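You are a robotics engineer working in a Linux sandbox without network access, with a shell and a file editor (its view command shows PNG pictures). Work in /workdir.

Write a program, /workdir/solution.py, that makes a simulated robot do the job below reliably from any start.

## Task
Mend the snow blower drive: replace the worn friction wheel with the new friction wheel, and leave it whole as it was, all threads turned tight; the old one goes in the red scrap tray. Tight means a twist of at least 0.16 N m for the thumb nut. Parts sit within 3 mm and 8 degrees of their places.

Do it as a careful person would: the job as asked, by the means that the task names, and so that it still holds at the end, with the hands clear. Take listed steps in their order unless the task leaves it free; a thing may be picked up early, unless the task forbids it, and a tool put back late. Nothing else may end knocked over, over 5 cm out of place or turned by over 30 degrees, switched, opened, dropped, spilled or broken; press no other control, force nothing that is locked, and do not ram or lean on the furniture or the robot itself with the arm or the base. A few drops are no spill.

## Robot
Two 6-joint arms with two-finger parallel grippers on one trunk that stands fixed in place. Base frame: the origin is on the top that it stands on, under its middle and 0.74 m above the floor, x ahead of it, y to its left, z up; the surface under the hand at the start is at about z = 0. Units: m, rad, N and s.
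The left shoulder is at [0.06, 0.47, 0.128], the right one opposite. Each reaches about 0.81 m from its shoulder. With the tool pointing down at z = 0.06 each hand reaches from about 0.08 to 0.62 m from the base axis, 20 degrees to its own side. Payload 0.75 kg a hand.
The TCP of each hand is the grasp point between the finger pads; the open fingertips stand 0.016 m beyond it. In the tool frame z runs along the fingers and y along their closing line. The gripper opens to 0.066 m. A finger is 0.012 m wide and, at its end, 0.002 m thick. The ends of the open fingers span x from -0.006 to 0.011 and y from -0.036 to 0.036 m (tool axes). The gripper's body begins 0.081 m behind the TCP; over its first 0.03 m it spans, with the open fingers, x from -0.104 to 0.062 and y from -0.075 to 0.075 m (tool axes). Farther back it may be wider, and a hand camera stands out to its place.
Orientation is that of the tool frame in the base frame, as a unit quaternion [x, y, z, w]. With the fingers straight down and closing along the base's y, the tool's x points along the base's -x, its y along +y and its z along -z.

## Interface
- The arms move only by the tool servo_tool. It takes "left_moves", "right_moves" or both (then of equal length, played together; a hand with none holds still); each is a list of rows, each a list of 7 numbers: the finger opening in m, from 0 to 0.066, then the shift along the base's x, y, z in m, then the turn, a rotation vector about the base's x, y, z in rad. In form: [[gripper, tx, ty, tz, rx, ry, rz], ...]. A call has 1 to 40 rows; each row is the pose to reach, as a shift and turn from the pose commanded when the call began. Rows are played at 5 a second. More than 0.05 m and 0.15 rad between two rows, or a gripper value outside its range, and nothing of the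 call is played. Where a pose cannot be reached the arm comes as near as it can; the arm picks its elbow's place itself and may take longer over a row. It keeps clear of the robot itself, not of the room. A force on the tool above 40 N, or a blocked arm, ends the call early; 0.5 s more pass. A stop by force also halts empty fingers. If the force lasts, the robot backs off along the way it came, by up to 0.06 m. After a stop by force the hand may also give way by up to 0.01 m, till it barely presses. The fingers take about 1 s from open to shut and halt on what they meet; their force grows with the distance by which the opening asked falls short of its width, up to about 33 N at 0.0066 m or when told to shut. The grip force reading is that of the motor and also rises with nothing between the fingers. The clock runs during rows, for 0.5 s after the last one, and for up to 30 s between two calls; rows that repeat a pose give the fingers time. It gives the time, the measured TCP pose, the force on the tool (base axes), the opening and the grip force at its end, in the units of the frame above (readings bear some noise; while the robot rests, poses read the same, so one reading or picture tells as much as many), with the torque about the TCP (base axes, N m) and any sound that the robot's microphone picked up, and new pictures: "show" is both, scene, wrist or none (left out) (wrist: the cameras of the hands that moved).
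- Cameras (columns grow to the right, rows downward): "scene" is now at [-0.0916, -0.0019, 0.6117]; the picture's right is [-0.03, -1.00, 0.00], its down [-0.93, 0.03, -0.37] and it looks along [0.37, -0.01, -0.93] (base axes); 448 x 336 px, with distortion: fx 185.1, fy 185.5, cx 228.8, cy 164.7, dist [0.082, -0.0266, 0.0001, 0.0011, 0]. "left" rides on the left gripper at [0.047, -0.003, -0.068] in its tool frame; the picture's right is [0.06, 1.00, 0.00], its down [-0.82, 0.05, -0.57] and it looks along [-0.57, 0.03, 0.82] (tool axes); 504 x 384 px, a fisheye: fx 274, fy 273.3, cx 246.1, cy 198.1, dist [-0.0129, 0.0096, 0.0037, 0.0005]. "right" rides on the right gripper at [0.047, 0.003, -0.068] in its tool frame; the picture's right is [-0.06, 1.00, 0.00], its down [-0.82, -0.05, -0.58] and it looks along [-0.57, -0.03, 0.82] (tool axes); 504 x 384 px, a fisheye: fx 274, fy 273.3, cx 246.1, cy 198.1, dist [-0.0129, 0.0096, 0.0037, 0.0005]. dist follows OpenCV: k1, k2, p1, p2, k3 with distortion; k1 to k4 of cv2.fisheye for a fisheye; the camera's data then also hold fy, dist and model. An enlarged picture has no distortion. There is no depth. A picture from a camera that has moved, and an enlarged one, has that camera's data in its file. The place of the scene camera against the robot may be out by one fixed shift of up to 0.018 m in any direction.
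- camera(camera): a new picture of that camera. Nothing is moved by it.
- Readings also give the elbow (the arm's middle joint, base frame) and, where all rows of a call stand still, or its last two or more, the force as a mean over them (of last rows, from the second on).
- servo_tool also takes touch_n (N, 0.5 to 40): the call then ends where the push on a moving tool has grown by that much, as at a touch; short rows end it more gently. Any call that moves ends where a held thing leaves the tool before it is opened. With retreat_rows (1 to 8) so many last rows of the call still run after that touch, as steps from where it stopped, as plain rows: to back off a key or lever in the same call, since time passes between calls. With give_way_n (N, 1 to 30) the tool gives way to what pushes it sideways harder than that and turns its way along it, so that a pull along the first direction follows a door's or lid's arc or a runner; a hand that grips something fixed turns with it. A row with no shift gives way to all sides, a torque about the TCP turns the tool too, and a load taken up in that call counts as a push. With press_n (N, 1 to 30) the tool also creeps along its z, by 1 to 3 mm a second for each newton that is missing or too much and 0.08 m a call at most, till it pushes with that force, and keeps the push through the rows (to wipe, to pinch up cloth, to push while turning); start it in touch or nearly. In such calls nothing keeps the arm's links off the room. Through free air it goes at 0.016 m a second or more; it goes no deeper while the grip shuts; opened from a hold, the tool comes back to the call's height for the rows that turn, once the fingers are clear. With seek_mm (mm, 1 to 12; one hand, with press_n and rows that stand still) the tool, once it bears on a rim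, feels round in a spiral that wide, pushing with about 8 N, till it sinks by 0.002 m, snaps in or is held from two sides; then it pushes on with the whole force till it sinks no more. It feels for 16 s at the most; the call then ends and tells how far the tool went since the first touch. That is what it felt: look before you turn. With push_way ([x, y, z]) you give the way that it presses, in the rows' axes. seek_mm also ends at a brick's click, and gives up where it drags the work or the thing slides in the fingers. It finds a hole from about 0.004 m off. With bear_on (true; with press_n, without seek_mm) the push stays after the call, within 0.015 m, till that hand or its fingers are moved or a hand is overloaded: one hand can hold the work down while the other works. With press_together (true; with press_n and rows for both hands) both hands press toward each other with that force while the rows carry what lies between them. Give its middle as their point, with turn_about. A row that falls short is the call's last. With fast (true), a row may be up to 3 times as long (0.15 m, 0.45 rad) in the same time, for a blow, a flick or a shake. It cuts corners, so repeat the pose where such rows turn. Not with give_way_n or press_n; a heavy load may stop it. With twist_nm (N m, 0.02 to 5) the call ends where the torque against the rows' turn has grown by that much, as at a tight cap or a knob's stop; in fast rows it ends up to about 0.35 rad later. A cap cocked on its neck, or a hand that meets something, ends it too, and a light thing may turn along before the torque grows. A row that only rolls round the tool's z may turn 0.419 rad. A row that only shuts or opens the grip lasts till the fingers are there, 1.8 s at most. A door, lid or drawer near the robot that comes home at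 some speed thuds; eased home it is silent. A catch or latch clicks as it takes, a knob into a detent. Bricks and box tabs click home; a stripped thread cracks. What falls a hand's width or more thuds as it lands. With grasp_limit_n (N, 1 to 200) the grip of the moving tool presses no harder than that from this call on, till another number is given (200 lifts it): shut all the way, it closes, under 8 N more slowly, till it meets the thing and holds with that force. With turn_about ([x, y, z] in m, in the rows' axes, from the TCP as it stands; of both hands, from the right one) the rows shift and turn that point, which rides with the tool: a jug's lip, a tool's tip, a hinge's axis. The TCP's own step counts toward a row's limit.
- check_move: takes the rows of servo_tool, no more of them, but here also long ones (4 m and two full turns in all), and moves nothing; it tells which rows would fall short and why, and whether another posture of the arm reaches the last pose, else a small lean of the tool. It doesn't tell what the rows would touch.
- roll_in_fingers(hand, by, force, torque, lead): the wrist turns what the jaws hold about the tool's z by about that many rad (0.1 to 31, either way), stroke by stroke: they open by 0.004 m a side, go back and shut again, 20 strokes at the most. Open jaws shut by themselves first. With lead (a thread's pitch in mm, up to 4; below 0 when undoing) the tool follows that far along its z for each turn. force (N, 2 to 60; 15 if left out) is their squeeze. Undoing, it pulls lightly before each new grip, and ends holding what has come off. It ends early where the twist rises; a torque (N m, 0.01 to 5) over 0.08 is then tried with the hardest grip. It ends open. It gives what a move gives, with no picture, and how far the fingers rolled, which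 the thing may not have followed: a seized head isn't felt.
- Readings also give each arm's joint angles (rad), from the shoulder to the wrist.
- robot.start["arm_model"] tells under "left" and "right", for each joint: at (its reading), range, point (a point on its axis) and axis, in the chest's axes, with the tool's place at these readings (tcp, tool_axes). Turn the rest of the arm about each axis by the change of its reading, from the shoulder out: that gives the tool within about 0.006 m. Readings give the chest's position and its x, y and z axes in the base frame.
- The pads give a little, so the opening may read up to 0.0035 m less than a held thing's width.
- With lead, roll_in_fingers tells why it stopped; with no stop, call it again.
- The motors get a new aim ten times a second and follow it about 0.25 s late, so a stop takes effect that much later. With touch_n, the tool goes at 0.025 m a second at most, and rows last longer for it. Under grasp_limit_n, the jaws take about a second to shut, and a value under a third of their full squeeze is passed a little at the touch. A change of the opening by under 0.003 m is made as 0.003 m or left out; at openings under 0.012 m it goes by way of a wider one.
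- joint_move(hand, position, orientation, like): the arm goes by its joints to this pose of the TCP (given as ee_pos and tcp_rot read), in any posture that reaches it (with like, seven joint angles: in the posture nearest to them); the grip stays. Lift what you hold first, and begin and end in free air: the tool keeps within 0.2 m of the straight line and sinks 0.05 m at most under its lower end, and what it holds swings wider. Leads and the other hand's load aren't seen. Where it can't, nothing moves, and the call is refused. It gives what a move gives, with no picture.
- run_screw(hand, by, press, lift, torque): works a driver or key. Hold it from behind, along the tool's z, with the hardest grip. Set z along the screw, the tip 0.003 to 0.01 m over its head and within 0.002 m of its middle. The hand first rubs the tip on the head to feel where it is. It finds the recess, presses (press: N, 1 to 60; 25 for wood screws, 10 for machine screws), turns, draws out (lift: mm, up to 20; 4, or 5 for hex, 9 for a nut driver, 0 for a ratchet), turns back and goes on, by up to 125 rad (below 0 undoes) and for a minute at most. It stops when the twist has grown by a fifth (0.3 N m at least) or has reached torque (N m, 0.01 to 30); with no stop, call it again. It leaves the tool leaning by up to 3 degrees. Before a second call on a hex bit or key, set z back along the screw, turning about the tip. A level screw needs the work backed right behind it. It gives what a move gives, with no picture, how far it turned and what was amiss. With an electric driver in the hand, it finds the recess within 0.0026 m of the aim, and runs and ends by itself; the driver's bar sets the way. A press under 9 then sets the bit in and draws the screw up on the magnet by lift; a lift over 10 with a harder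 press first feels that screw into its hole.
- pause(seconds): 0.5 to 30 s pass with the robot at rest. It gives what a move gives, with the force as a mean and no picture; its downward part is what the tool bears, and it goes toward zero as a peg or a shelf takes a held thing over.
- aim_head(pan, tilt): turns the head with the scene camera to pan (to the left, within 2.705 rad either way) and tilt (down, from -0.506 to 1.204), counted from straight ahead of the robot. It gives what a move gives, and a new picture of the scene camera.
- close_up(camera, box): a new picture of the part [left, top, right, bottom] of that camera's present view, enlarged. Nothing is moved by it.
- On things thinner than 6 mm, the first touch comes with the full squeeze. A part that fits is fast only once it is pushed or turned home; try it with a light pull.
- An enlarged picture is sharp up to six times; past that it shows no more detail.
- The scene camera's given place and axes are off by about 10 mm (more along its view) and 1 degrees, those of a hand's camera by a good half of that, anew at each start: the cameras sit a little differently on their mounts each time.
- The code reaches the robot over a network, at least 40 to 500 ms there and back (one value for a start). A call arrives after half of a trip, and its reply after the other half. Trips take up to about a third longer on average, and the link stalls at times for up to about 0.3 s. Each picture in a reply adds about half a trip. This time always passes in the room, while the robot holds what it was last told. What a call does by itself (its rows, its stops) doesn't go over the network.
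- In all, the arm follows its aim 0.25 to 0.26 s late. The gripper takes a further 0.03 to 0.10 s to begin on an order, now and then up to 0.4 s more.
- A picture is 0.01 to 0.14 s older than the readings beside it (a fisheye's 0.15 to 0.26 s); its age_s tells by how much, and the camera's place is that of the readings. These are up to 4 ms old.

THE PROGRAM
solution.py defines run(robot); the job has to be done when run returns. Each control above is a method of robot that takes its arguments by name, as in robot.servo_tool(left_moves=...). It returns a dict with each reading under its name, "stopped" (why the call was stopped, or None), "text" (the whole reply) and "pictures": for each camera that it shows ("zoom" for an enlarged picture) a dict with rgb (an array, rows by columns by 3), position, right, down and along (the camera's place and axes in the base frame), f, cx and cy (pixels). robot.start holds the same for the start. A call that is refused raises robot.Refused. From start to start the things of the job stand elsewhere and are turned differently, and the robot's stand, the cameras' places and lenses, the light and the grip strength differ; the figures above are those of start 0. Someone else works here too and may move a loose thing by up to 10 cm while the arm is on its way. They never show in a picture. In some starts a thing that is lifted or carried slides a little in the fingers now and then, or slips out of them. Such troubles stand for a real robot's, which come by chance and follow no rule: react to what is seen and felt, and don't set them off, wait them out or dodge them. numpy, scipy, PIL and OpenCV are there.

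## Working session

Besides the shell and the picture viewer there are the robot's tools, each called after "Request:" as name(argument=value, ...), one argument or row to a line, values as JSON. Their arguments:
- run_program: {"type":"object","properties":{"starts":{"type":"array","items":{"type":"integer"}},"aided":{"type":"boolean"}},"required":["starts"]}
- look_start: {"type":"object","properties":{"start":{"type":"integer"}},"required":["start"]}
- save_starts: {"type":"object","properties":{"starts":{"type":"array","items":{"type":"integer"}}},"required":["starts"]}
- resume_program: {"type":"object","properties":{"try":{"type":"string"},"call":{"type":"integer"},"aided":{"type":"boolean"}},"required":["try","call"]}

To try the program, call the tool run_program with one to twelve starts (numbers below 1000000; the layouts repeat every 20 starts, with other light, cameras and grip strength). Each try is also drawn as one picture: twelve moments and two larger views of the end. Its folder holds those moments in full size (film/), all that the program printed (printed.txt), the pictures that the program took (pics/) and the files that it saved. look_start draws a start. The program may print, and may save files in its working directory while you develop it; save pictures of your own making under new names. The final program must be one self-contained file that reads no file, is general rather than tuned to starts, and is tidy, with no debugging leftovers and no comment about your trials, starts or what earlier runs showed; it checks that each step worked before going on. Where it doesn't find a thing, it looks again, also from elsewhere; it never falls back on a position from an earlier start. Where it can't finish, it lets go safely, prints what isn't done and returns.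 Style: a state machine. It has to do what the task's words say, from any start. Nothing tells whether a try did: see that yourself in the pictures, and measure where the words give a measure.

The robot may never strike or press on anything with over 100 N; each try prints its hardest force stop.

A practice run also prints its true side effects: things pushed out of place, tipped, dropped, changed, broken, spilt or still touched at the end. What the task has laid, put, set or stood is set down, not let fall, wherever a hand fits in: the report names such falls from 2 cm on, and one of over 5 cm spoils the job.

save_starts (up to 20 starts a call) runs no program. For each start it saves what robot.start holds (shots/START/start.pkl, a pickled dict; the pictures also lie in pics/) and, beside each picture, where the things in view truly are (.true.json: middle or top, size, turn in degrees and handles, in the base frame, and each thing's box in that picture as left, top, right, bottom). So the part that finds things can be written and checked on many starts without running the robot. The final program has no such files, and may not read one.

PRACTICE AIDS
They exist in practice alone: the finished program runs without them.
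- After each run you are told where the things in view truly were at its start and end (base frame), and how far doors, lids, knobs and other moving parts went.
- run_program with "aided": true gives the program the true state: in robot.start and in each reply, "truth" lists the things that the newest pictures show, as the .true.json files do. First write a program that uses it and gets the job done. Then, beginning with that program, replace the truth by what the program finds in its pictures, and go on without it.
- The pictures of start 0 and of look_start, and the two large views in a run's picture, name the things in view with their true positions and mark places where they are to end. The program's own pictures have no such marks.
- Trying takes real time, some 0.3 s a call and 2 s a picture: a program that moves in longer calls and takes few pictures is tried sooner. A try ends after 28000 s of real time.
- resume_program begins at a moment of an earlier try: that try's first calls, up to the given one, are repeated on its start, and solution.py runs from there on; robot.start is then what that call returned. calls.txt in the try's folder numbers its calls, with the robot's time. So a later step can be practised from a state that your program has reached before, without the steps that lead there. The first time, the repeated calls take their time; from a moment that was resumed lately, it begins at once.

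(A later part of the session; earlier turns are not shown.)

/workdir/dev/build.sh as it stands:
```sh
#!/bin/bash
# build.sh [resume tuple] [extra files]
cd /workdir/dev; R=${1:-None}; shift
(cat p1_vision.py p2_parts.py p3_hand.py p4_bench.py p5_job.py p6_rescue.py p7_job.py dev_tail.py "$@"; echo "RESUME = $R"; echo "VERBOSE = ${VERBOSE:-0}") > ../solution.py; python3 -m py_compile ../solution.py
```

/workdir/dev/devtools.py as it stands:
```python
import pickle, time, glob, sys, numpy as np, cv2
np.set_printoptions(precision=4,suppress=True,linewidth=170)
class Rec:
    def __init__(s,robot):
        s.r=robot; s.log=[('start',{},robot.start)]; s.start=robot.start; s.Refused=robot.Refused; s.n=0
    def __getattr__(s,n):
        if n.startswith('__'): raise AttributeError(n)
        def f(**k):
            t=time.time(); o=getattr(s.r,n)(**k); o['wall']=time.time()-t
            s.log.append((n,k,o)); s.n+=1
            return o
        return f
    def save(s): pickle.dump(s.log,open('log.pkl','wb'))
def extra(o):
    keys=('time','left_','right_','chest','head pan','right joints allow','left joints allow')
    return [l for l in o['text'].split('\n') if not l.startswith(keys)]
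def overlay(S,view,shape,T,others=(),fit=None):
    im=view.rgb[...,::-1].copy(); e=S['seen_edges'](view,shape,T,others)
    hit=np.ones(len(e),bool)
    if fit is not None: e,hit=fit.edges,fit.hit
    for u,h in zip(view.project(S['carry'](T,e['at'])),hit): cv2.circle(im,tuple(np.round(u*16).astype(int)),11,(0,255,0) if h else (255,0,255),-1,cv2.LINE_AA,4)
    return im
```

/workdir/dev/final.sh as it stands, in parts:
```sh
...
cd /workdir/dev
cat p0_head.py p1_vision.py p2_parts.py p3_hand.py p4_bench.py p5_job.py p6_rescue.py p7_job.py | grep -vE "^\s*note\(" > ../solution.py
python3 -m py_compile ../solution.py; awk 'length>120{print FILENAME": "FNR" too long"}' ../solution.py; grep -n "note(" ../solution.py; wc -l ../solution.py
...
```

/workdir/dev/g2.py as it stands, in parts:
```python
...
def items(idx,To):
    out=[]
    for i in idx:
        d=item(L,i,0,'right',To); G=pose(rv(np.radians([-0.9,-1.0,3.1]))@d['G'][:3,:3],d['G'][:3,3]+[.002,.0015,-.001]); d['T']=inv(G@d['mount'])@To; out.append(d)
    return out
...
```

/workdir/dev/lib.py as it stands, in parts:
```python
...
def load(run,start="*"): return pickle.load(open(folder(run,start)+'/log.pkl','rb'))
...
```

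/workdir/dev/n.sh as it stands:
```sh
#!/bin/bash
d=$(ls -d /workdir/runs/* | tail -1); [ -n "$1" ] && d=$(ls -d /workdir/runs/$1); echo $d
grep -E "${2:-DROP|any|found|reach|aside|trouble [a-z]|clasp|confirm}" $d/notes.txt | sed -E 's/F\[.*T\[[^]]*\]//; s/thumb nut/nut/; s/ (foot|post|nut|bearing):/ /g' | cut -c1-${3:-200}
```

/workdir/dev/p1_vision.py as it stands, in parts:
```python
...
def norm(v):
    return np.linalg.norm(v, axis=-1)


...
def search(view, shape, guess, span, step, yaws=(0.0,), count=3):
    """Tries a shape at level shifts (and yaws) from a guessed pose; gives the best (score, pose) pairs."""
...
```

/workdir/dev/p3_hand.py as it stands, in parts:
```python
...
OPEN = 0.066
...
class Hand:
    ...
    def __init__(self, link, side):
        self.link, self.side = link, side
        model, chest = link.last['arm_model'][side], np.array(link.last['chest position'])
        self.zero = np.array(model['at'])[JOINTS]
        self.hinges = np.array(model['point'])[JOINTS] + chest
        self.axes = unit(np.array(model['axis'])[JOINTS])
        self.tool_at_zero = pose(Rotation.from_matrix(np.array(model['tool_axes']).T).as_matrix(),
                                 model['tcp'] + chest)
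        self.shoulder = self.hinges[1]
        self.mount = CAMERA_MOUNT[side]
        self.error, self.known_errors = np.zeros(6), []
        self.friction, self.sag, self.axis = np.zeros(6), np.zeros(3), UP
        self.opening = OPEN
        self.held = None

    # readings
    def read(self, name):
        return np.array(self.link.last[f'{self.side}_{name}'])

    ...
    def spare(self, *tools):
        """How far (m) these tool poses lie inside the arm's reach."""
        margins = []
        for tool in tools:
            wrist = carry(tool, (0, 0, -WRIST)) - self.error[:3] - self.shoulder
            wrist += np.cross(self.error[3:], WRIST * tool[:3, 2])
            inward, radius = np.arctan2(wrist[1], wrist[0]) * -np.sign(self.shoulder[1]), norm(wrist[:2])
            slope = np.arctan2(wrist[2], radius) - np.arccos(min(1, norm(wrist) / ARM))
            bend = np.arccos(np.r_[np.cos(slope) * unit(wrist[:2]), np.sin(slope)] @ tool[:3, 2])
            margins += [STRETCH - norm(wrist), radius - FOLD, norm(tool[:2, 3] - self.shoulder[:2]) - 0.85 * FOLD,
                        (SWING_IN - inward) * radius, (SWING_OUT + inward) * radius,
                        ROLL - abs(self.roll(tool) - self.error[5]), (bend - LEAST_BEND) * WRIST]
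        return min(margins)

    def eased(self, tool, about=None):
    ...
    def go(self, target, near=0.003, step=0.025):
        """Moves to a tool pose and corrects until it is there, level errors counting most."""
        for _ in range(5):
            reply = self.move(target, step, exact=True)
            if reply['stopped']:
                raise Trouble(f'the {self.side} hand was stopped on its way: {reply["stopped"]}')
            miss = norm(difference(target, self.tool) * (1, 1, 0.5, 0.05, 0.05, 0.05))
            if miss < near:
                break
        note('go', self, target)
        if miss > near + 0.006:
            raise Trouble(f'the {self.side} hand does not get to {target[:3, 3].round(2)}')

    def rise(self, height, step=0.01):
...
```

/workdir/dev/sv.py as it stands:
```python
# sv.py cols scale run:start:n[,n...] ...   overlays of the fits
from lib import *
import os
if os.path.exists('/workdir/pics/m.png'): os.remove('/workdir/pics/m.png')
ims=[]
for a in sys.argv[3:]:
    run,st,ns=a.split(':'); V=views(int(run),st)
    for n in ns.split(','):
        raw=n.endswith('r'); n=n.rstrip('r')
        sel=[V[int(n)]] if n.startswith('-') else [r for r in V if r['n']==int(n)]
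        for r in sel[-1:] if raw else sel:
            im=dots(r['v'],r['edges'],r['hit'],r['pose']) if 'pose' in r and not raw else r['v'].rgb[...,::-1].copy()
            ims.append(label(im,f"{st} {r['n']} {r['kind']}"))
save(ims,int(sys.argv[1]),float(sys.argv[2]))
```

```bash
cd /workdir/dev; ./n.sh 058_start117 "^7[2-6][0-9] " 230 | head -n 30; cat t24.py; python3 t24.py ../runs/058_start117 736 750
```

```text
/workdir/runs/058_start117
725 see r 1.00 1.00 1.00 x[0.7,0.9,-2.7,0.0,0.0,0.0] at[401.7,-167.8,-2.7] yaw-69.4 [([0.393, -0.165, 0.017], -115.0, 0)]
729 see r 1.00 0.08 1.00 1.00 x[-0.2,-1.0,1.5,-0.0,0.0,-0.0] at[400.7,-168.1,1.5] yaw-69.4 [([0.393, -0.165, 0.017], -115.0, 0)]
737 clasp nut [401.0,-167.1,34.5]  w25.5   [([0.393, -0.165, 0.017], -115.0, 0)]
739 held r 1.00 0.67 1.00 x[0.4,-0.1,-0.4,-0.1,0.8,-0.0] pad[-0.4,-0.1,-0.9] axis[0.6,-0.1]
743 held r 0.86 0.67 0.86 x[0.4,-0.0,1.1,-0.0,0.3,0.0] pad[-0.0,-0.1,0.1] axis[0.3,-0.1]
743 drive r 0.99 collar:0.71 1.00 0.98 plate:0.80 0.91 rim:0.64 stud:0.71 tyre:1.00 x[-1.2,1.9,-0.6,-0.4,-0.6,-0.8] err[5.2,-2.3,3.2,1.3,5.9,-0.7] z169 hd20
748 trouble the right hand does not get to [ 0.18 -0.09  0.13]
748 trouble #  w25.5  ['right hand out of reach, approached as far as the arm can: row 1 (row 1: the arm would mee']
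748 trouble [('new frict', [0.19, -0.05, 0.062], 0), ('clamp pla', [0.19, -0.051, 0.061], 0), ('nut', [0.24, -0.05, 0.073], 0), ('thumb nut', [0.165, -0.007, 0.073], 0), ('thumb nut', [0.164, -0.094, 0.14], 1), ('ball bear', [0.31
748 state === RECOVER t=1339 wall=541
749 aside nut [235.0,-215.0,26.0] hd 60 lean -0 cost 0.1
753 lower [0.3,-1.2] [48.9,-0.2,-0.1,0.0] u-1.3  w25.5 row 14 (right hand): TOUCH 
754 lower [-1.0,-2.3] [49.0,-0.4,0.0,-0.3] u-1.1  w25.5 row 3 (right hand): TOUCH 
756 release nut [236.1,-219.9,33.9]  w43.3   [([0.226, -0.219, 0.017], -113.0, 0)]
757 state === SEARCH t=1355 wall=547
760 any r 0.94 0.50 1.00 1.00 x[1.2,0.9,-3.5,-3.7,2.1,-0.0] n62 mid[240.7,-219.7,22.5] tilt4 dir60 [([0.226, -0.219, 0.017], -113.0, 0)]
760 found nut lying [240.7,-219.7,22.5] tilt 4 raised 0.0 [([0.226, -0.219, 0.017], -113.0, 0)]
760 state === RECOVER t=1359 wall=549
761 state === SCREW_NUTS t=1360 wall=549
761 plan nut right lean 6 cost 2.8 hd 50->30 end [0.177,-0.091,0.064]
764 see r 1.00 1.00 1.00 x[-1.1,-0.8,-4.1,0.0,-0.1,-0.0] at[238.6,-222.2,-4.1] yaw-0.1 [([0.226, -0.219, 0.017], -113.0, 0)]
766 see r 1.00 1.00 1.00 x[-1.3,-0.6,1.7,0.0,0.0,0.0] at[237.1,-222.8,1.7] yaw-0.1 [([0.226, -0.219, 0.017], -113.0, 0)]
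from lib import *
d,lo,hi=sys.argv[1],int(sys.argv[2]),int(sys.argv[3])
log=pickle.load(open(f'/workdir/runs/{d}/log.pkl','rb'))
for n in range(lo,hi):
    name,k,o=log[n]
    if name!='servo_tool': print(n,name); continue
    side='left' if 'left_moves' in k else 'right'; R=np.array(k[side+'_moves']); b=next(log[m][2] for m in range(n-1,-1,-1) if side+'_joint angles' in log[m][2])
    print(n,len(R),'w%.0f'%(R[-1,0]*1e3),np.round(R[-1,1:4]*1e3,1).tolist(),[x for x in k if 'moves' not in x],np.round(np.array(o[side+'_ee_pos'])*1e3,1).tolist(),np.round((np.array(o[side+'_joint angles'])-b[side+'_joint angles'])[[0,1,3,4,5]]*1e3).tolist(),o[side+'_wrist_force'],o[side+'_torque'],(o['stopped'] or '')[11:18])
print(o[side+'_joint angles'])
736 4 w43 [-0.6, -0.3, -2.5] [] [397.7, -161.4, 32.6] [2.0, 2.0, 7.0, 0.0, -7.0] [0.7, 0.5, 0.9] [0.01, 0.02, -0.05] 
737 2 w0 [0.0, 0.0, 0.0] [] [397.5, -161.4, 32.4] [0.0, 0.0, 0.0, 0.0, 0.0] [0.7, -0.2, 4.4] [-0.01, -0.03, -0.07] 
738 6 w0 [3.3, 4.5, 45.8] [] [398.4, -159.2, 63.9] [0.0, -33.0, -57.0, 7.0, 98.0] [0.8, -0.2, -2.1] [0.02, -0.07, -0.02] 
739 camera
740 12 w0 [2.3, 2.7, 110.9] [] [403.2, -152.8, 173.8] [4.0, -58.0, -283.0, 7.0, 328.0] [0.2, 0.0, -2.0] [0.01, -0.03, -0.05] 
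741 4 w0 [-92.2, 25.6, -3.2] [] [313.2, -125.6, 178.6] [192.0, -154.0, 213.0, 5.0, -69.0] [2.1, 1.6, 0.8] [-0.04, -0.03, 0.02] 
742 7 w0 [-140.5, 36.9, -12.8] [] [172.8, -88.8, 165.9] [338.0, -96.0, 174.0, 22.0, -81.0] [0.3, 4.2, 0.2] [-0.02, 0.02, 0.01] 
743 camera
744 5 w0 [-3.7, 3.7, -51.6] [] [171.6, -88.3, 155.4] [4.0, 0.0, 37.0, -1.0, -49.0] [1.0, 0.9, 1.2] [-0.02, 0.02, 0.06] 
745 5 w0 [-0.2, 1.7, -34.1] [] [171.3, -88.1, 155.2] [1.0, 0.0, 2.0, -2.0, -1.0] [0.1, 0.5, 1.4] [-0.02, 0.03, 0.06] 
746 5 w0 [0.1, 1.5, -33.9] [] [171.3, -88.2, 155.1] [2.0, 0.0, 0.0, 0.0, 0.0] [1.3, 0.5, 0.3] [0.02, 0.01, 0.04] 
747 5 w0 [0.1, 1.6, -33.8] [] [171.2, -88.2, 154.9] [0.0, 0.0, 0.0, 0.0, 0.0] [0.3, -0.4, 0.6] [-0.02, 0.0, -0.01] 
748 5 w0 [0.2, 1.6, -33.6] [] [171.3, -88.4, 154.7] [0.0, 0.0, 0.0, 0.0, 0.0] [1.3, 0.7, 0.2] [-0.01, 0.02, 0.02] 
749 2 w0 [0.0, 0.0, 0.0] [] [171.2, -88.5, 154.6] [0.0, 0.0, 0.0, 0.0, 0.0] [-0.4, -0.1, -0.2] [-0.05, 0.0, 0.06] 
[1.335, 0.148, 0.0, 1.632, -0.096, 1.36, 1.004]
```

```bash
cd /workdir/dev; cat > t28.py <<'E'
from lib import *
import glob,re
from collections import Counter
log=pickle.load(open('/workdir/runs/058_start117/log.pkl','rb'))
print(log[745][2]['text'][:900])
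print(log[745][2]['right_tcp_rot'], log[742][2]['right_joint angles'])
print([ (k,v) for k,v in log[0][2]['arm_model']['right'].items() if k=='range'] if 'arm_model' in log[0][2] else '')
for d in sorted(glob.glob('/workdir/runs/05[18]_start*')):
    log=pickle.load(open(d+'/log.pkl','rb'))
    for n,(name,k,o) in enumerate(log):
        t=o.get('text','') if isinstance(o,dict) else ''
        m=re.search(r'the arm would mee[^)]*',t)
        if m:
            side='left' if 'left_moves' in k else 'right'
            print(d[-12:],n,side,np.round(o[side+'_ee_pos'],3),np.round(o[side+'_joint angles'],2),m.group(0)[:90])
E
python3 t28.py | cut -c1-900 | head -n 50
```

```text
time: 1336.7
left_ee_pos: [0.2723, 0.4815, 0.2901]
left_tcp_rot: [-0.02, 0.999, 0.017, -0.03]
left_wrist_force: [-0.3, -0.3, -0.5]
left_torque: [-0.01, -0.02, 0.03]
left_width: 0.0353
left_grasp_force: 0.1
left_joint angles: [-0.023, -0.422, 0.0, 1.78, -0.035, 1.845, 0.009]
left_elbow: [-0.009, 0.4678, 0.4259]
right_ee_pos: [0.1713, -0.0881, 0.1552]
right_tcp_rot: [-0.174, 0.984, -0.017, 0.044]
right_wrist_force: [0.1, 0.5, 1.4]
right_torque: [-0.02, 0.03, 0.06]
right_width: 0.0255
right_grasp_force: 33.1
right_joint angles: [1.333, 0.148, 0.0, 1.632, -0.096, 1.36, 1.004]
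right_elbow: [0.0841, -0.37, 0.4162]
right hand out of reach, approached as far as the arm can: row 1 (row 1: the arm would meet the robot's body; short by 0.017 m and 0.017 rad)
right joints allow a turn about the tool's z of: [1.92, -0.175]
chest position: [-0.0002, -0.0001, 0.1279]
chest axes: [[1.0, 0.0, 0.0], [0.0,
[-0.174, 0.984, -0.017, 0.044] [1.328, 0.148, 0.0, 1.593, -0.093, 1.41, 0.986]
[('range', [[-3.05433, 3.05433], [-1.81514, 1.22173], [0.0, 0.0], [0.03491, 3.10669], [-3.05433, 3.05433], [-1.8326, 2.19911], [-3.05433, 3.05433]])]
058_start117 744 right [ 0.172 -0.088  0.155] [ 1.33  0.15  0.    1.63 -0.09  1.36  1.  ] the arm would meet the robot's body; short by 0.006 m and 0.0 rad
058_start117 745 right [ 0.171 -0.088  0.155] [ 1.33  0.15  0.    1.63 -0.1   1.36  1.  ] the arm would meet the robot's body; short by 0.017 m and 0.017 rad
058_start117 746 right [ 0.171 -0.088  0.155] [ 1.34  0.15  0.    1.63 -0.1   1.36  1.  ] the arm would meet the robot's body; short by 0.017 m and 0.017 rad
058_start117 747 right [ 0.171 -0.088  0.155] [ 1.34  0.15  0.    1.63 -0.1   1.36  1.  ] the arm would meet the robot's body; short by 0.017 m and 0.017 rad
058_start117 748 right [ 0.171 -0.088  0.155] [ 1.34  0.15  0.    1.63 -0.1   1.36  1.  ] the arm would meet the robot's body; short by 0.017 m and 0.017 rad
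```

```bash
cd /workdir/dev; python3 - <<'E'
s=open('p3_hand.py').read()
def rep(a,b):
    global s
    assert s.count(a)==1,a
    s=s.replace(a,b)
rep("""        self.opening = OPEN
        self.held = None
""","""        self.opening, self.caution = OPEN, 0.0
        self.held = None
""")
rep("""        \"\"\"How far (m) these tool poses lie inside the arm's reach.\"\"\"""","""        \"\"\"How far (m) these tool poses lie inside the arm's reach, which is taken as less once it has fallen short.\"\"\"""")
rep("        return min(margins)\n","        return min(margins) - self.caution\n")
rep("""        if miss > near + 0.006:
""","""        if miss > near + 0.006:
            self.caution += 0.004 * ('out of reach' in reply['text'])
""")
open('p3_hand.py','w').write(s)
E
./final.sh; cp ../solution.py final_v4.py; awk 'length>120' ../solution.py; sed -i 's/^\(.*\)print(.*wall.*)$/\1pass/' /dev/null; grep -n "print" dev_tail.py; ./build.sh None
```

```text
1907 ../solution.py
unused: ['fit_bearing', 'fit_plate', 'fit_wheel', 'give_up', 'inspect', 'lift_plate', 'pull_bearing', 'push_bearing', 'recover', 'retrieve', 'scrap_wheel', 'screw_nuts', 'survey', 'undo_nuts']
ends {'hand'}
6:np.set_printoptions(precision=4, suppress=True, linewidth=200)
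40:    n = DEV['r'].n + DEV['base']; job = DEV['job']; p = lambda *x: print(n, kind, *x, file=NOTES, flush=True)
45:        print('   ', n, '<'.join(f.name for f in traceback.extract_tb(sys.exc_info()[2])[:1:-1])); p('#', _st(job.busy or job.hands[0]))
96:        print(*DEV['seq'], 'wall %.0f' % (time.time() - DEV['t0'])); r.save(); pickle.dump(DEV['views'], open('views.pkl', 'wb'))sed: couldn't edit /dev/null: not a regular file
```

```bash
cd /workdir/dev; sed -i "s/print(\*DEV\['seq'\], 'wall %.0f' % (time.time() - DEV\['t0'\])); r.save()/print(*DEV['seq'], file=NOTES, flush=True); r.save()/" dev_tail.py; ./build.sh None; df -h /workdir | tail -1
```

```text
/dev/vda        252G  8.5G   73G  11% /
```

Request:
run_program(
  starts=[150,151,152,153,154,155,156,157,158,159,168,176],
  aided=true,
)

```text
start 150: the program ran to its end; ended at 1735 s after 863 calls; force stops 0; side effects: none; picture: runs/059_start150/film.png
truly, at the start (base frame, m): new friction wheel middle [0.088, -0.245, 0.012], turned 174.0 degrees; clamp plate middle [0.24, 0.0, 0.061], turned -90.0 degrees; thumb nut middle [0.29, 0.0, 0.073], turned -90.0 degrees; thumb nut middle [0.215, 0.043, 0.073], turned -90.0 degrees; thumb nut middle [0.215, -0.043, 0.073], turned -90.0 degrees; ball bearing middle [0.24, 0.0, 0.111], turned -90.0 degrees; worn friction wheel middle [0.24, 0.0, 0.062], turned -90.0 degrees; scrap top [0.23, 0.27, 0.004], turned -90.0 degrees; leaflet middle [0.478, 0.259, 0.133], turned -87.0 degrees; red scrap tray middle [0.23, 0.27, 0.013], turned -90.0 degrees
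truly, at the end (base frame, m): new friction wheel middle [0.24, 0.0, 0.062], turned 149.0 degrees; clamp plate middle [0.24, 0.0, 0.061], turned -90.0 degrees; thumb nut middle [0.29, 0.0, 0.073], turned 90.0 degrees; thumb nut middle [0.215, 0.043, 0.073], turned -116.0 degrees; thumb nut middle [0.215, -0.043, 0.073], turned -113.0 degrees; ball bearing middle [0.24, 0.0, 0.111], turned -91.0 degrees; worn friction wheel middle [0.231, 0.273, 0.016], turned -100.0 degrees; scrap top [0.23, 0.27, 0.004], turned -90.0 degrees; red scrap tray middle [0.23, 0.27, 0.013], turned -90.0 degrees; leaflet middle [0.478, 0.259, 0.133], turned -87.0 degrees
The new friction wheel is on, the drive is whole and tight, and the worn wheel is in the scrap tray.

start 151: the program ran to its end; ended at 1743 s after 930 calls; force stops 0; side effects: none; picture: runs/059_start151/film.png
truly, at the start (base frame, m): new friction wheel middle [0.218, -0.355, 0.012], turned -75.0 degrees; clamp plate middle [0.24, 0.0, 0.061], turned -90.0 degrees; thumb nut middle [0.29, 0.0, 0.073], turned -90.0 degrees; thumb nut middle [0.215, 0.043, 0.073], turned -90.0 degrees; thumb nut middle [0.215, -0.043, 0.073], turned -90.0 degrees; ball bearing middle [0.24, 0.0, 0.111], turned -90.0 degrees; worn friction wheel middle [0.24, 0.0, 0.062], turned -90.0 degrees; scrap top [0.23, 0.27, 0.004], turned -90.0 degrees; red scrap tray middle [0.23, 0.27, 0.013], turned -90.0 degrees; leaflet middle [0.503, 0.316, 0.133], turned -89.0 degrees
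truly, at the end (base frame, m): new friction wheel middle [0.24, 0.0, 0.062], turned -91.0 degrees; clamp plate middle [0.24, 0.001, 0.061], turned -90.0 degrees; thumb nut middle [0.29, 0.0, 0.073], turned 163.0 degrees; thumb nut middle [0.215, 0.043, 0.073], turned -23.0 degrees; thumb nut middle [0.215, -0.043, 0.073], turned -111.0 degrees; ball bearing middle [0.24, 0.0, 0.111], turned -86.0 degrees; worn friction wheel middle [0.227, 0.27, 0.016], turned -70.0 degrees; scrap top [0.23, 0.27, 0.004], turned -90.0 degrees; leaflet middle [0.503, 0.316, 0.133], turned -89.0 degrees; red scrap tray middle [0.23, 0.27, 0.013], turned -90.0 degrees
While trying to screw the thumb nuts on tight: the thumb nut is not where it was.
    545 fetch<place_nut
The new friction wheel is on, the drive is whole and tight, and the worn wheel is in the scrap tray.

start 152: the program ran to its end; ended at 1724 s after 887 calls; force stops 0; side effects: none; picture: runs/059_start152/film.png
truly, at the start (base frame, m): new friction wheel middle [0.222, -0.208, 0.012], turned 115.0 degrees; clamp plate middle [0.34, -0.05, 0.061], turned -90.0 degrees; thumb nut middle [0.39, -0.05, 0.073], turned -90.0 degrees; thumb nut middle [0.315, -0.007, 0.073], turned -90.0 degrees; thumb nut middle [0.315, -0.093, 0.073], turned -90.0 degrees; ball bearing middle [0.34, -0.05, 0.111], turned -90.0 degrees; worn friction wheel middle [0.34, -0.05, 0.062], turned -90.0 degrees; scrap top [0.33, 0.22, 0.004], turned -90.0 degrees; red scrap tray middle [0.33, 0.22, 0.013], turned -90.0 degrees; leaflet middle [0.585, 0.123, 0.133], turned -97.0 degrees
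truly, at the end (base frame, m): new friction wheel middle [0.34, -0.05, 0.062], turned 151.0 degrees; clamp plate middle [0.34, -0.051, 0.061], turned -90.0 degrees; thumb nut middle [0.39, -0.05, 0.073], turned -107.0 degrees; thumb nut middle [0.315, -0.007, 0.073], turned 178.0 degrees; thumb nut middle [0.315, -0.093, 0.073], turned -119.0 degrees; ball bearing middle [0.34, -0.05, 0.111], turned -90.0 degrees; worn friction wheel middle [0.329, 0.219, 0.016], turned -70.0 degrees; scrap top [0.33, 0.22, 0.004], turned -90.0 degrees; red scrap tray middle [0.33, 0.22, 0.013], turned -90.0 degrees
While trying to screw the thumb nuts on tight: the thumb nut slipped out of the fingers.
    720 servo<move<go<travel<bring_over<place_nut
The new friction wheel is on, the drive is whole and tight, and the worn wheel is in the scrap tray.

start 153: the program ran to its end; ended at 1841 s after 898 calls; force stops 0; side effects: none; picture: runs/059_start153/film.png
truly, at the start (base frame, m): new friction wheel middle [0.235, -0.223, 0.012], turned -36.0 degrees; clamp plate middle [0.29, 0.05, 0.061], turned -90.0 degrees; thumb nut middle [0.34, 0.05, 0.073], turned -90.0 degrees; thumb nut middle [0.265, 0.093, 0.073], turned -90.0 degrees; thumb nut middle [0.265, 0.007, 0.073], turned -90.0 degrees; ball bearing middle [0.29, 0.05, 0.111], turned -90.0 degrees; worn friction wheel middle [0.29, 0.05, 0.062], turned -90.0 degrees; scrap top [0.28, 0.32, 0.004], turned -90.0 degrees; red scrap tray middle [0.28, 0.32, 0.013], turned -90.0 degrees; leaflet middle [0.532, 0.342, 0.133], turned -80.0 degrees
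truly, at the end (base frame, m): new friction wheel middle [0.289, 0.05, 0.062], turned 150.0 degrees; clamp plate middle [0.29, 0.05, 0.061], turned 151.0 degrees; thumb nut middle [0.34, 0.05, 0.073], turned -15.0 degrees; thumb nut middle [0.265, 0.093, 0.073], turned 68.0 degrees; thumb nut middle [0.265, 0.007, 0.073], turned -112.0 degrees; ball bearing middle [0.29, 0.05, 0.111], turned -91.0 degrees; worn friction wheel middle [0.28, 0.318, 0.016], turned -112.0 degrees; scrap top [0.28, 0.32, 0.004], turned -90.0 degrees; red scrap tray middle [0.28, 0.32, 0.013], turned -90.0 degrees; leaflet middle [0.532, 0.342, 0.133], turned -80.0 degrees
While trying to put the new wheel on: the new wheel slipped out of the fingers.
    420 servo<move<rise<travel<bring_over<mount_disc
The new friction wheel is on, the drive is whole and tight, and the worn wheel is in the scrap tray.

start 154: the program ran to its end; ended at 1691 s after 945 calls; force stops 0; side effects: none; picture: runs/059_start154/film.png
truly, at the start (base frame, m): new friction wheel middle [0.279, -0.272, 0.012], turned -32.0 degrees; clamp plate middle [0.29, -0.05, 0.061], turned -90.0 degrees; thumb nut middle [0.34, -0.05, 0.073], turned -90.0 degrees; thumb nut middle [0.265, -0.007, 0.073], turned -90.0 degrees; thumb nut middle [0.265, -0.093, 0.073], turned -90.0 degrees; ball bearing middle [0.29, -0.05, 0.111], turned -90.0 degrees; worn friction wheel middle [0.29, -0.05, 0.062], turned -90.0 degrees; scrap top [0.28, 0.22, 0.004], turned -90.0 degrees; leaflet middle [0.524, 0.121, 0.133], turned -93.0 degrees; red scrap tray middle [0.28, 0.22, 0.013], turned -90.0 degrees
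truly, at the end (base frame, m): new friction wheel middle [0.29, -0.05, 0.062], turned 29.0 degrees; clamp plate middle [0.289, -0.051, 0.061], turned -90.0 degrees; thumb nut middle [0.34, -0.05, 0.073], turned -27.0 degrees; thumb nut middle [0.265, -0.007, 0.073], turned 4.0 degrees; thumb nut middle [0.265, -0.093, 0.073], turned -122.0 degrees; ball bearing middle [0.29, -0.05, 0.111], turned -91.0 degrees; worn friction wheel middle [0.28, 0.221, 0.016], turned 43.0 degrees; scrap top [0.28, 0.22, 0.004], turned -90.0 degrees; red scrap tray middle [0.28, 0.22, 0.013], turned -90.0 degrees
While trying to take the thumb nuts off: the thumb nut slipped out of the fingers.
    220 servo<move<go<travel<set_down<park
While trying to screw the thumb nuts on tight: the thumb nut has moved.
    501 fetch<place_nut
While trying to screw the thumb nuts on tight: the thumb nut slipped out of the fingers.
    623 servo<move<rise<travel<bring_over<place_nut
The new friction wheel is on, the drive is whole and tight, and the worn wheel is in the scrap tray.

start 155: the program ran to its end; ended at 1632 s after 862 calls; force stops 0; side effects: none; picture: runs/059_start155/film.png
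truly, at the start (base frame, m): new friction wheel middle [0.137, -0.295, 0.012], turned -136.0 degrees; clamp plate middle [0.29, 0.05, 0.061], turned -90.0 degrees; thumb nut middle [0.34, 0.05, 0.073], turned -90.0 degrees; thumb nut middle [0.265, 0.093, 0.073], turned -90.0 degrees; thumb nut middle [0.265, 0.007, 0.073], turned -90.0 degrees; ball bearing middle [0.29, 0.05, 0.111], turned -90.0 degrees; worn friction wheel middle [0.29, 0.05, 0.062], turned -90.0 degrees; scrap top [0.28, 0.32, 0.004], turned -90.0 degrees; red scrap tray middle [0.28, 0.32, 0.013], turned -90.0 degrees; leaflet middle [0.511, 0.388, 0.133], turned -93.0 degrees
truly, at the end (base frame, m): new friction wheel middle [0.29, 0.049, 0.062], turned 30.0 degrees; clamp plate middle [0.29, 0.05, 0.061], turned -89.0 degrees; thumb nut middle [0.34, 0.05, 0.073], turned 45.0 degrees; thumb nut middle [0.265, 0.093, 0.073], turned -127.0 degrees; thumb nut middle [0.265, 0.007, 0.073], turned -96.0 degrees; ball bearing middle [0.29, 0.05, 0.111], turned -100.0 degrees; worn friction wheel middle [0.28, 0.322, 0.016], turned -59.0 degrees; scrap top [0.28, 0.32, 0.004], turned -90.0 degrees; leaflet middle [0.511, 0.388, 0.133], turned -93.0 degrees; red scrap tray middle [0.28, 0.32, 0.013], turned -90.0 degrees
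The new friction wheel is on, the drive is whole and tight, and the worn wheel is in the scrap tray.

start 156: the program ran to its end; ended at 1488 s after 855 calls; force stops 0; side effects: none; picture: runs/059_start156/film.png
truly, at the start (base frame, m): new friction wheel middle [0.101, -0.247, 0.012], turned -57.0 degrees; clamp plate middle [0.19, -0.05, 0.061], turned -90.0 degrees; thumb nut middle [0.24, -0.05, 0.073], turned -90.0 degrees; thumb nut middle [0.165, -0.007, 0.073], turned -90.0 degrees; thumb nut middle [0.165, -0.093, 0.073], turned -90.0 degrees; ball bearing middle [0.19, -0.05, 0.111], turned -90.0 degrees; worn friction wheel middle [0.19, -0.05, 0.062], turned -90.0 degrees; scrap top [0.18, 0.22, 0.004], turned -90.0 degrees; leaflet middle [0.428, 0.287, 0.133], turned -83.0 degrees; red scrap tray middle [0.18, 0.22, 0.013], turned -90.0 degrees
truly, at the end (base frame, m): new friction wheel middle [0.19, -0.051, 0.062], turned -90.0 degrees; clamp plate middle [0.19, -0.05, 0.061], turned -90.0 degrees; thumb nut middle [0.24, -0.05, 0.073], turned 126.0 degrees; thumb nut middle [0.165, -0.007, 0.073], turned -20.0 degrees; thumb nut middle [0.165, -0.093, 0.073], turned -106.0 degrees; ball bearing middle [0.19, -0.05, 0.111], turned -25.0 degrees; worn friction wheel middle [0.18, 0.222, 0.016], turned -150.0 degrees; scrap top [0.18, 0.22, 0.004], turned -90.0 degrees; leaflet middle [0.428, 0.287, 0.133], turned -83.0 degrees; red scrap tray middle [0.18, 0.22, 0.013], turned -90.0 degrees
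The new friction wheel is on, the drive is whole and tight, and the worn wheel is in the scrap tray.

start 157: the program ran to its end; ended at 1667 s after 894 calls; force stops 0; side effects: none; picture: runs/059_start157/film.png
truly, at the start (base frame, m): new friction wheel middle [0.209, -0.265, 0.012], turned 104.0 degrees; clamp plate middle [0.19, -0.05, 0.061], turned -90.0 degrees; thumb nut middle [0.24, -0.05, 0.073], turned -90.0 degrees; thumb nut middle [0.165, -0.007, 0.073], turned -90.0 degrees; thumb nut middle [0.165, -0.093, 0.073], turned -90.0 degrees; ball bearing middle [0.19, -0.05, 0.111], turned -90.0 degrees; worn friction wheel middle [0.19, -0.05, 0.062], turned -90.0 degrees; scrap top [0.18, 0.22, 0.004], turned -90.0 degrees; leaflet middle [0.391, 0.236, 0.133], turned -91.0 degrees; red scrap tray middle [0.18, 0.22, 0.013], turned -90.0 degrees
truly, at the end (base frame, m): new friction wheel middle [0.19, -0.05, 0.062], turned 30.0 degrees; clamp plate middle [0.19, -0.05, 0.061], turned -91.0 degrees; thumb nut middle [0.24, -0.05, 0.073], turned -25.0 degrees; thumb nut middle [0.165, -0.007, 0.073], turned -133.0 degrees; thumb nut middle [0.165, -0.093, 0.073], turned -156.0 degrees; ball bearing middle [0.19, -0.05, 0.111], turned -90.0 degrees; worn friction wheel middle [0.177, 0.217, 0.016], turned -122.0 degrees; scrap top [0.18, 0.22, 0.004], turned -90.0 degrees; leaflet middle [0.391, 0.236, 0.133], turned -91.0 degrees; red scrap tray middle [0.18, 0.22, 0.013], turned -90.0 degrees
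While trying to put the clamp plate on: the clamp plate slipped out of the fingers.
    472 servo<move<rise<lift_clear<fetch<take<mount_disc
While trying to screw the thumb nuts on tight: the thumb nut has moved.
    531 fetch<place_nut
The new friction wheel is on, the drive is whole and tight, and the worn wheel is in the scrap tray.

start 158: the program ran to its end; ended at 1550 s after 867 calls; force stops 0; side effects: none; picture: runs/059_start158/film.png
truly, at the start (base frame, m): new friction wheel middle [0.092, -0.259, 0.012], turned 146.0 degrees; clamp plate middle [0.24, 0.0, 0.061], turned -90.0 degrees; thumb nut middle [0.29, 0.0, 0.073], turned -90.0 degrees; thumb nut middle [0.215, 0.043, 0.073], turned -90.0 degrees; thumb nut middle [0.215, -0.043, 0.073], turned -90.0 degrees; ball bearing middle [0.24, 0.0, 0.111], turned -90.0 degrees; worn friction wheel middle [0.24, 0.0, 0.062], turned -90.0 degrees; scrap top [0.23, 0.27, 0.004], turned -90.0 degrees; leaflet middle [0.481, 0.314, 0.133], turned -88.0 degrees; red scrap tray middle [0.23, 0.27, 0.013], turned -90.0 degrees
truly, at the end (base frame, m): new friction wheel middle [0.24, 0.0, 0.062], turned -90.0 degrees; clamp plate middle [0.24, -0.001, 0.061], turned -89.0 degrees; thumb nut middle [0.29, 0.0, 0.073], turned 119.0 degrees; thumb nut middle [0.215, 0.043, 0.073], turned 51.0 degrees; thumb nut middle [0.215, -0.043, 0.073], turned -96.0 degrees; ball bearing middle [0.24, 0.0, 0.111], turned -89.0 degrees; worn friction wheel middle [0.228, 0.27, 0.016], turned -100.0 degrees; scrap top [0.23, 0.27, 0.004], turned -90.0 degrees; leaflet middle [0.481, 0.314, 0.133], turned -88.0 degrees; red scrap tray middle [0.23, 0.27, 0.013], turned -90.0 degrees
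While trying to lift the clamp plate off: the clamp plate slipped out of the fingers.
    337 servo<move<rise<lift_off<take<take_off
The new friction wheel is on, the drive is whole and tight, and the worn wheel is in the scrap tray.

start 159: the program ran to its end; ended at 1671 s after 887 calls; force stops 0; side effects: none; picture: runs/059_start159/film.png
truly, at the start (base frame, m): new friction wheel middle [0.095, -0.174, 0.012], turned -64.0 degrees; clamp plate middle [0.24, -0.1, 0.061], turned -90.0 degrees; thumb nut middle [0.29, -0.1, 0.073], turned -90.0 degrees; thumb nut middle [0.215, -0.057, 0.073], turned -90.0 degrees; thumb nut middle [0.215, -0.143, 0.073], turned -90.0 degrees; ball bearing middle [0.24, -0.1, 0.111], turned -90.0 degrees; worn friction wheel middle [0.24, -0.1, 0.062], turned -90.0 degrees; scrap top [0.23, 0.17, 0.004], turned -90.0 degrees; leaflet middle [0.496, 0.141, 0.133], turned -90.0 degrees; red scrap tray middle [0.23, 0.17, 0.013], turned -90.0 degrees
truly, at the end (base frame, m): new friction wheel middle [0.24, -0.1, 0.062], turned 30.0 degrees; clamp plate middle [0.24, -0.101, 0.061], turned -90.0 degrees; thumb nut middle [0.29, -0.1, 0.073], turned -134.0 degrees; thumb nut middle [0.215, -0.057, 0.073], turned 50.0 degrees; thumb nut middle [0.215, -0.143, 0.073], turned 32.0 degrees; ball bearing middle [0.24, -0.1, 0.111], turned -89.0 degrees; worn friction wheel middle [0.228, 0.17, 0.016], turned 109.0 degrees; scrap top [0.23, 0.17, 0.004], turned -90.0 degrees; red scrap tray middle [0.23, 0.17, 0.013], turned -90.0 degrees; leaflet middle [0.504, 0.147, 0.133], turned -88.0 degrees
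While trying to screw the thumb nuts on tight: the thumb nut has moved.
    715 fetch<place_nut
The new friction wheel is on, the drive is whole and tight, and the worn wheel is in the scrap tray.

start 168: the program ran to its end; ended at 1466 s after 857 calls; force stops 0; side effects: none; picture: runs/059_start168/film.png
truly, at the start (base frame, m): new friction wheel middle [0.335, -0.183, 0.012], turned -32.0 degrees; clamp plate middle [0.19, -0.05, 0.061], turned -90.0 degrees; thumb nut middle [0.24, -0.05, 0.073], turned -90.0 degrees; thumb nut middle [0.165, -0.007, 0.073], turned -90.0 degrees; thumb nut middle [0.165, -0.093, 0.073], turned -90.0 degrees; ball bearing middle [0.19, -0.05, 0.111], turned -90.0 degrees; worn friction wheel middle [0.19, -0.05, 0.062], turned -90.0 degrees; scrap top [0.18, 0.22, 0.004], turned -90.0 degrees; leaflet middle [0.425, 0.247, 0.133], turned -81.0 degrees; red scrap tray middle [0.18, 0.22, 0.013], turned -90.0 degrees
truly, at the end (base frame, m): new friction wheel middle [0.19, -0.051, 0.062], turned 31.0 degrees; clamp plate middle [0.19, -0.05, 0.061], turned -90.0 degrees; thumb nut middle [0.24, -0.05, 0.073], turned 123.0 degrees; thumb nut middle [0.165, -0.007, 0.073], turned -90.0 degrees; thumb nut middle [0.165, -0.093, 0.073], turned -118.0 degrees; ball bearing middle [0.19, -0.05, 0.111], turned -90.0 degrees; worn friction wheel middle [0.181, 0.22, 0.016], turned 171.0 degrees; scrap top [0.18, 0.22, 0.004], turned -90.0 degrees; leaflet middle [0.425, 0.247, 0.133], turned -81.0 degrees; red scrap tray middle [0.18, 0.22, 0.013], turned -90.0 degrees
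The new friction wheel is on, the drive is whole and tight, and the worn wheel is in the scrap tray.

start 176: the program ran to its end; ended at 1755 s after 863 calls; force stops 0; side effects: none; picture: runs/059_start176/film.png
truly, at the start (base frame, m): new friction wheel middle [0.101, -0.247, 0.012], turned -57.0 degrees; clamp plate middle [0.19, -0.05, 0.061], turned -90.0 degrees; thumb nut middle [0.24, -0.05, 0.073], turned -90.0 degrees; thumb nut middle [0.165, -0.007, 0.073], turned -90.0 degrees; thumb nut middle [0.165, -0.093, 0.073], turned -90.0 degrees; ball bearing middle [0.19, -0.05, 0.111], turned -90.0 degrees; worn friction wheel middle [0.19, -0.05, 0.062], turned -90.0 degrees; scrap top [0.18, 0.22, 0.004], turned -90.0 degrees; leaflet middle [0.428, 0.287, 0.133], turned -83.0 degrees; red scrap tray middle [0.18, 0.22, 0.013], turned -90.0 degrees
truly, at the end (base frame, m): new friction wheel middle [0.19, -0.051, 0.062], turned -89.0 degrees; clamp plate middle [0.189, -0.05, 0.061], turned -90.0 degrees; thumb nut middle [0.24, -0.05, 0.073], turned 125.0 degrees; thumb nut middle [0.165, -0.007, 0.073], turned -47.0 degrees; thumb nut middle [0.165, -0.093, 0.073], turned -99.0 degrees; ball bearing middle [0.19, -0.05, 0.111], turned -90.0 degrees; worn friction wheel middle [0.179, 0.222, 0.016], turned -151.0 degrees; scrap top [0.18, 0.22, 0.004], turned -90.0 degrees; leaflet middle [0.428, 0.287, 0.133], turned -83.0 degrees; red scrap tray middle [0.18, 0.22, 0.013], turned -90.0 degrees
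The new friction wheel is on, the drive is whole and tight, and the worn wheel is in the scrap tray.
```

```bash
cd /workdir/dev; cat > t29.py <<'E'
from lib import *
import glob
for d in sorted(glob.glob('/workdir/runs/'+sys.argv[1])):
    log=pickle.load(open(d+'/log.pkl','rb')); last={}
    for n,(name,k,o) in enumerate(log):
        for t in (o.get('truth') or []):
            if t['name'] in ('leaflet','red scrap tray'):
                p=np.array(t.get('middle'))
                if t['name'] in last and np.linalg.norm(p-last[t['name']][1])>0.0015: print(d[-12:],t['name'],last[t['name']],n,p)
                last[t['name']]=(n,p)
E
python3 t29.py "05[189]_start*"; ./n.sh 059_start159 "plan|trouble [a-z]|state" 150
```

```text
/workdir/runs/059_start159
0 state === SURVEY t=0 wall=0
28 state === PULL_BEARING t=48 wall=42
28 plan bearing right lean 0 cost 1.0 hd 80->50 end [0.21,-0.265,0.0]
60 state === UNDO_NUTS t=98 wall=68
147 state === UNDO_NUTS t=282 wall=152
238 state === UNDO_NUTS t=469 wall=228
319 state === UNDO_NUTS t=638 wall=280
319 state === LIFT_PLATE t=638 wall=280
319 plan clamp plate right lean 0 cost 1.8 hd 30->20 end [0.38,-0.335,0.0]
355 state === SCRAP_WHEEL t=695 wall=305
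355 plan worn wheel left lean 15 cost 2.5 hd -70->-60 end [0.235,0.171,0.004]
360 plan worn wheel left lean 12 cost 5.8 hd 90->-70 end [0.228,0.171,0.004]
400 state === FIT_WHEEL t=769 wall=337
400 plan new wheel right lean 15 cost 4.0 hd 20->21 end [0.239,-0.097,0.05]
407 plan new wheel right lean 15 cost 3.8 hd 10->104 end [0.239,-0.097,0.05]
459 state === FIT_PLATE t=864 wall=376
459 plan clamp plate right lean 0 cost 1.7 hd 20->30 end [0.239,-0.097,0.053]
463 plan clamp plate right lean 0 cost 1.7 hd 20->30 end [0.239,-0.097,0.053]
499 state === SCREW_NUTS t=925 wall=401
499 plan nut right lean 0 cost 2.1 hd 40->140 end [0.289,-0.097,0.064]
535 state === SCREW_NUTS t=980 wall=421
599 state === SCREW_NUTS t=1128 wall=466
599 plan nut right lean 0 cost 1.4 hd 20->80 end [0.214,-0.054,0.064]
632 state === SCREW_NUTS t=1179 wall=485
707 state === SCREW_NUTS t=1344 wall=539
707 plan nut right lean 0 cost 1.6 hd -0->60 end [0.214,-0.141,0.064]
715 trouble the nut has moved
715 state === RECOVER t=1356 wall=544
716 state === SCREW_NUTS t=1358 wall=545
716 plan nut right lean 0 cost 3.1 hd 160->60 end [0.214,-0.141,0.064]
723 plan nut right lean 0 cost 13.4 hd -160->60 end [0.214,-0.141,0.064]
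760 state === SCREW_NUTS t=1427 wall=572
823 state === SCREW_NUTS t=1572 wall=616
823 state === FIT_BEARING t=1572 wall=616
823 plan bearing right lean 0 cost 1.0 hd 50->80 end [0.239,-0.097,0.105]
860 state === PUSH_BEARING t=1627 wall=638
860 plan bearing right lean 0 cost 0.5 hd 80->80 end [0.239,-0.097,0.105]
877 state === INSPECT t=1653 wall=647Traceback (most recent call last):
  File "/workdir/dev/t29.py", line 9, in <module>
    if t['name'] in last and np.linalg.norm(p-last[t['name']][1])>0.0015: print(d[-12:],t['name'],last[t['name']],n,p)
                                            ~^~~~~~~~~~~~~~~~~~~
TypeError: unsupported operand type(s) for -: 'NoneType' and 'NoneType'
```

```bash
cd /workdir/dev; cat > t29.py <<'E'
from lib import *
import glob
for d in sorted(glob.glob('/workdir/runs/'+sys.argv[1])):
    log=pickle.load(open(d+'/log.pkl','rb')); last={}
    for n,(name,k,o) in enumerate(log):
        for t in (o.get('truth') or []):
            if t['name'] in ('leaflet','red scrap tray'):
                key=[x for x in t if 'middle' in x or x in('at','position')]
                if not key: print(t); raise SystemExit
                p=np.array(t[key[0]])
                if t['name'] in last and np.linalg.norm(p-last[t['name']][1])>0.0015: print(d[-12:],t['name'],last[t['name']],n,p)
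                last[t['name']]=(n,p)
E
python3 t29.py "05[189]_start*"; ./n.sh 059_start159 "^7[0-4][0-9] " 190; python3 t24.py 059_start159 723 742 | cut -c1-170
```

```text
{'name': 'leaflet', 'centre': [0.507, 0.214, 0.133], 'size': [0.42, 0.193, 0.265], 'yaw': -86.0, 'tilt': 0, 'foot_top_z': [0.0, 0.265]}
/workdir/runs/059_start159
700 stroke 0.28 miss [0.4,0.3,0.9,0.3,-0.1,0.2] hd -10  w25.5   [([0.215, -0.057, 0.073], 148.0, 0)]
701 twist 0.16 left 1  w25.5   [([0.215, -0.057, 0.073], 69.0, 0)]
703 stroke 0.01 miss [1.2,0.3,0.5,0.5,-0.1,0.6] hd -10  w25.2   [([0.215, -0.057, 0.073], 70.0, 0)]
704 twist -0.34 left 65  w25.2 row 5 (right hand): the torque grew by the amount asked  [([0.215, -0.057, 0.073], 55.0, 0)]
705 twist 0.33 left 61  w25.2   [([0.215, -0.057, 0.073], 51.0, 0)]
706 twist 0.62 left 57  w25.5   [([0.215, -0.057, 0.073], 49.0, 0)]
707 twist 0.05 left 0  w35.3   [([0.215, -0.057, 0.073], 50.0, 0)]
707 state === SCREW_NUTS t=1344 wall=539
707 plan nut right lean 0 cost 1.6 hd -0->60 end [0.214,-0.141,0.064]
713 see r 1.00 0.00 1.00 1.00 x[0.1,0.5,-1.5,0.0,-0.1,-0.0] at[425.6,-191.2,-1.5] yaw-110.3 [([0.426, -0.193, 0.017], -171.0, 0)]
715 see r 0.00 0.00 0.00 0.00 x[0.0,0.0,0.0,0.0,0.0,0.0] at[425.6,-191.1,0.0] yaw-110.3 [([0.482, -0.133, 0.017], -171.0, 0)]
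715 trouble the nut has moved
715 trouble #  w43.0  
715 trouble [('new frict', [0.24, -0.1, 0.062], 0), ('clamp pla', [0.24, -0.101, 0.061], 0), ('nut', [0.29, -0.1, 0.073], 0), ('thumb nut', [0.215, -0.057, 0.073], 0), ('thumb nut', [0.482, 
715 state === RECOVER t=1356 wall=544
716 state === SCREW_NUTS t=1358 wall=545
716 plan nut right lean 0 cost 3.1 hd 160->60 end [0.214,-0.141,0.064]
723 see r 1.00 0.92 1.00 1.00 x[-3.9,-0.0,-1.7,0.1,-0.1,0.0] at[480.6,-128.4,-1.7] yaw-110.3 [([0.482, -0.133, 0.017], -171.0, 0)]
723 plan nut right lean 0 cost 13.4 hd -160->60 end [0.214,-0.141,0.064]
728 see r 0.95 0.00 0.95 1.00 x[2.9,0.8,-2.7,-0.0,0.0,0.0] at[480.2,-131.1,-2.7] yaw-110.3 [([0.482, -0.133, 0.017], -171.0, 0)]
730 see r 1.00 0.17 1.00 0.64 x[-0.6,0.4,0.5,0.0,0.1,0.0] at[480.8,-130.8,0.5] yaw-110.3 [([0.482, -0.133, 0.017], -171.0, 0)]
736 clasp nut [478.5,-131.8,32.6]  w25.2   [([0.482, -0.133, 0.017], -171.0, 0)]
739 held r 1.00 0.75 1.00 x[0.0,-0.0,-0.1,-0.1,1.2,0.0] pad[1.0,-0.0,-2.5] axis[-1.6,-0.1]
746 held r 0.96 0.75 0.96 x[0.0,-0.1,-0.5,-0.1,0.3,0.0] pad[1.0,-0.1,-3.0] axis[-1.9,-0.1]
746 drive r 1.00 collar:0.08 0.67 plate:0.88 0.58 rim:0.29 shaft:0.85 stud:0.79 tyre:1.00 x[0.5,0.9,-0.1,-0.2,0.3,0.2] err[1.1,-0.0,-3.8,-0.9,0.4,3.2] z167 hd60
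723 camera
724 8 w66 [2.7, 2.0, 65.0] [] [425.6, -191.7, 145.5] [2.0, -16.0, -143.0, 0.0, 187.0] [-0.4, -0.6, -1.2] [0.07, -0.04, 0.04] 
725 5 w66 [1.7, -3.2, 10.7] [] [426.4, -192.0, 157.5] [0.0, -23.0, -6.0, -4.0, 2.0] [1.5, 1.3, -0.4] [-0.04, 0.02, -0.04] 
726 7 w66 [53.5, 69.9, -7.5] [] [482.6, -124.9, 158.0] [22.0, 384.0, -645.0, 33.0, 258.0] [-4.5, -3.7, -1.6] [-0.01, -0.02, -0.07] 
727 5 w66 [-2.6, -2.4, -59.9] [] [478.1, -124.7, 93.8] [14.0, -28.0, 263.0, -22.0, -234.0] [2.2, 2.7, 4.8] [0.25, -0.05, 0.13] 
728 camera
729 5 w43 [2.8, -7.9, -43.2] [] [480.6, -131.9, 59.9] [-8.0, 13.0, 91.0, -11.0, -98.0] [0.7, 0.7, 1.0] [-0.01, 0.08, 0.0] 
730 camera
731 4 w43 [-3.1, 5.4, -10.8] [] [482.1, -129.9, 51.6] [0.0, 14.0, 2.0, 0.0, -21.0] [-0.9, -2.0, 3.9] [0.33, -0.12, 0.1] 
732 4 w43 [-1.8, -0.0, -7.1] [] [479.0, -128.3, 44.9] [7.0, 1.0, 21.0, -1.0, -19.0] [-1.2, -1.3, 5.0] [0.34, -0.09, 0.1] 
733 4 w43 [3.0, -3.8, -4.1] [] [478.5, -128.3, 40.8] [0.0, 2.0, 12.0, 1.0, -16.0] [-3.0, -0.8, 4.8] [0.36, -0.14, 0.2] 
734 4 w43 [1.8, -1.7, -2.5] [] [478.8, -128.3, 39.1] [0.0, 0.0, 5.0, -1.0, -6.0] [-2.6, -1.9, 5.1] [0.37, -0.15, 0.2] 
735 4 w43 [1.4, -1.6, -2.5] [] [479.2, -130.4, 33.7] [-4.0, 9.0, 2.0, 1.0, -2.0] [-2.5, -1.6, 3.8] [0.23, -0.15, 0.13] 
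736 2 w0 [0.0, 0.0, 0.0] [] [479.4, -130.4, 33.5] [-2.0, 0.0, 0.0, 2.0, -2.0] [-1.0, 0.4, 7.0] [-0.07, -0.02, 0.03] 
737 6 w0 [3.7, 3.0, 47.8] [] [482.2, -132.8, 60.4] [-5.0, -7.0, -79.0, -2.0, 103.0] [-0.2, 0.1, -2.2] [-0.02, -0.02, 0.03] 
738 5 w0 [-4.1, 4.1, 7.1] [] [483.6, -131.4, 70.9] [0.0, -23.0, 6.0, 0.0, -10.0] [2.1, 0.4, -1.0] [0.03, -0.01, 0.03] 
739 camera
740 12 w0 [2.1, 1.6, 105.8] [] [486.2, -126.8, 188.0] [5.0, 37.0, -459.0, -1.0, 394.0] [-4.7, -3.6, -2.9] [0.04, -0.03, -0.02] 
741 4 w0 [-57.3, -2.5, -3.5] [] [430.8, -127.1, 176.5] [72.0, -238.0, 453.0, -11.0, -199.0] [4.0, 3.0, 0.1] [0.0, 0.02, 0.04] 
[0.754, 0.511, 0.0, 1.005, -0.021, 1.59, -2.185]
```

```bash
cd /workdir/dev; sed -i "s/'middle' in x/'centre' in x/" t29.py; python3 t29.py "05[189]_start*" | head -n 20; python3 sv.py 3 1 59:159:723,728,730 2>&1 | tail -n 2; ls ../runs/059_start159/pics | grep -E "^7[0-9][0-9].*png" | tr '\n' ' '
```

```text
059_start159 leaflet (726, array([0.496, 0.141, 0.133])) 727 [0.5   0.143 0.133]
059_start159 leaflet (734, array([0.502, 0.146, 0.133])) 735 [0.504 0.147 0.133]
700_right.png 774_right.png 776_right.png 785_right.png 790_right.png 792_right.png 
```

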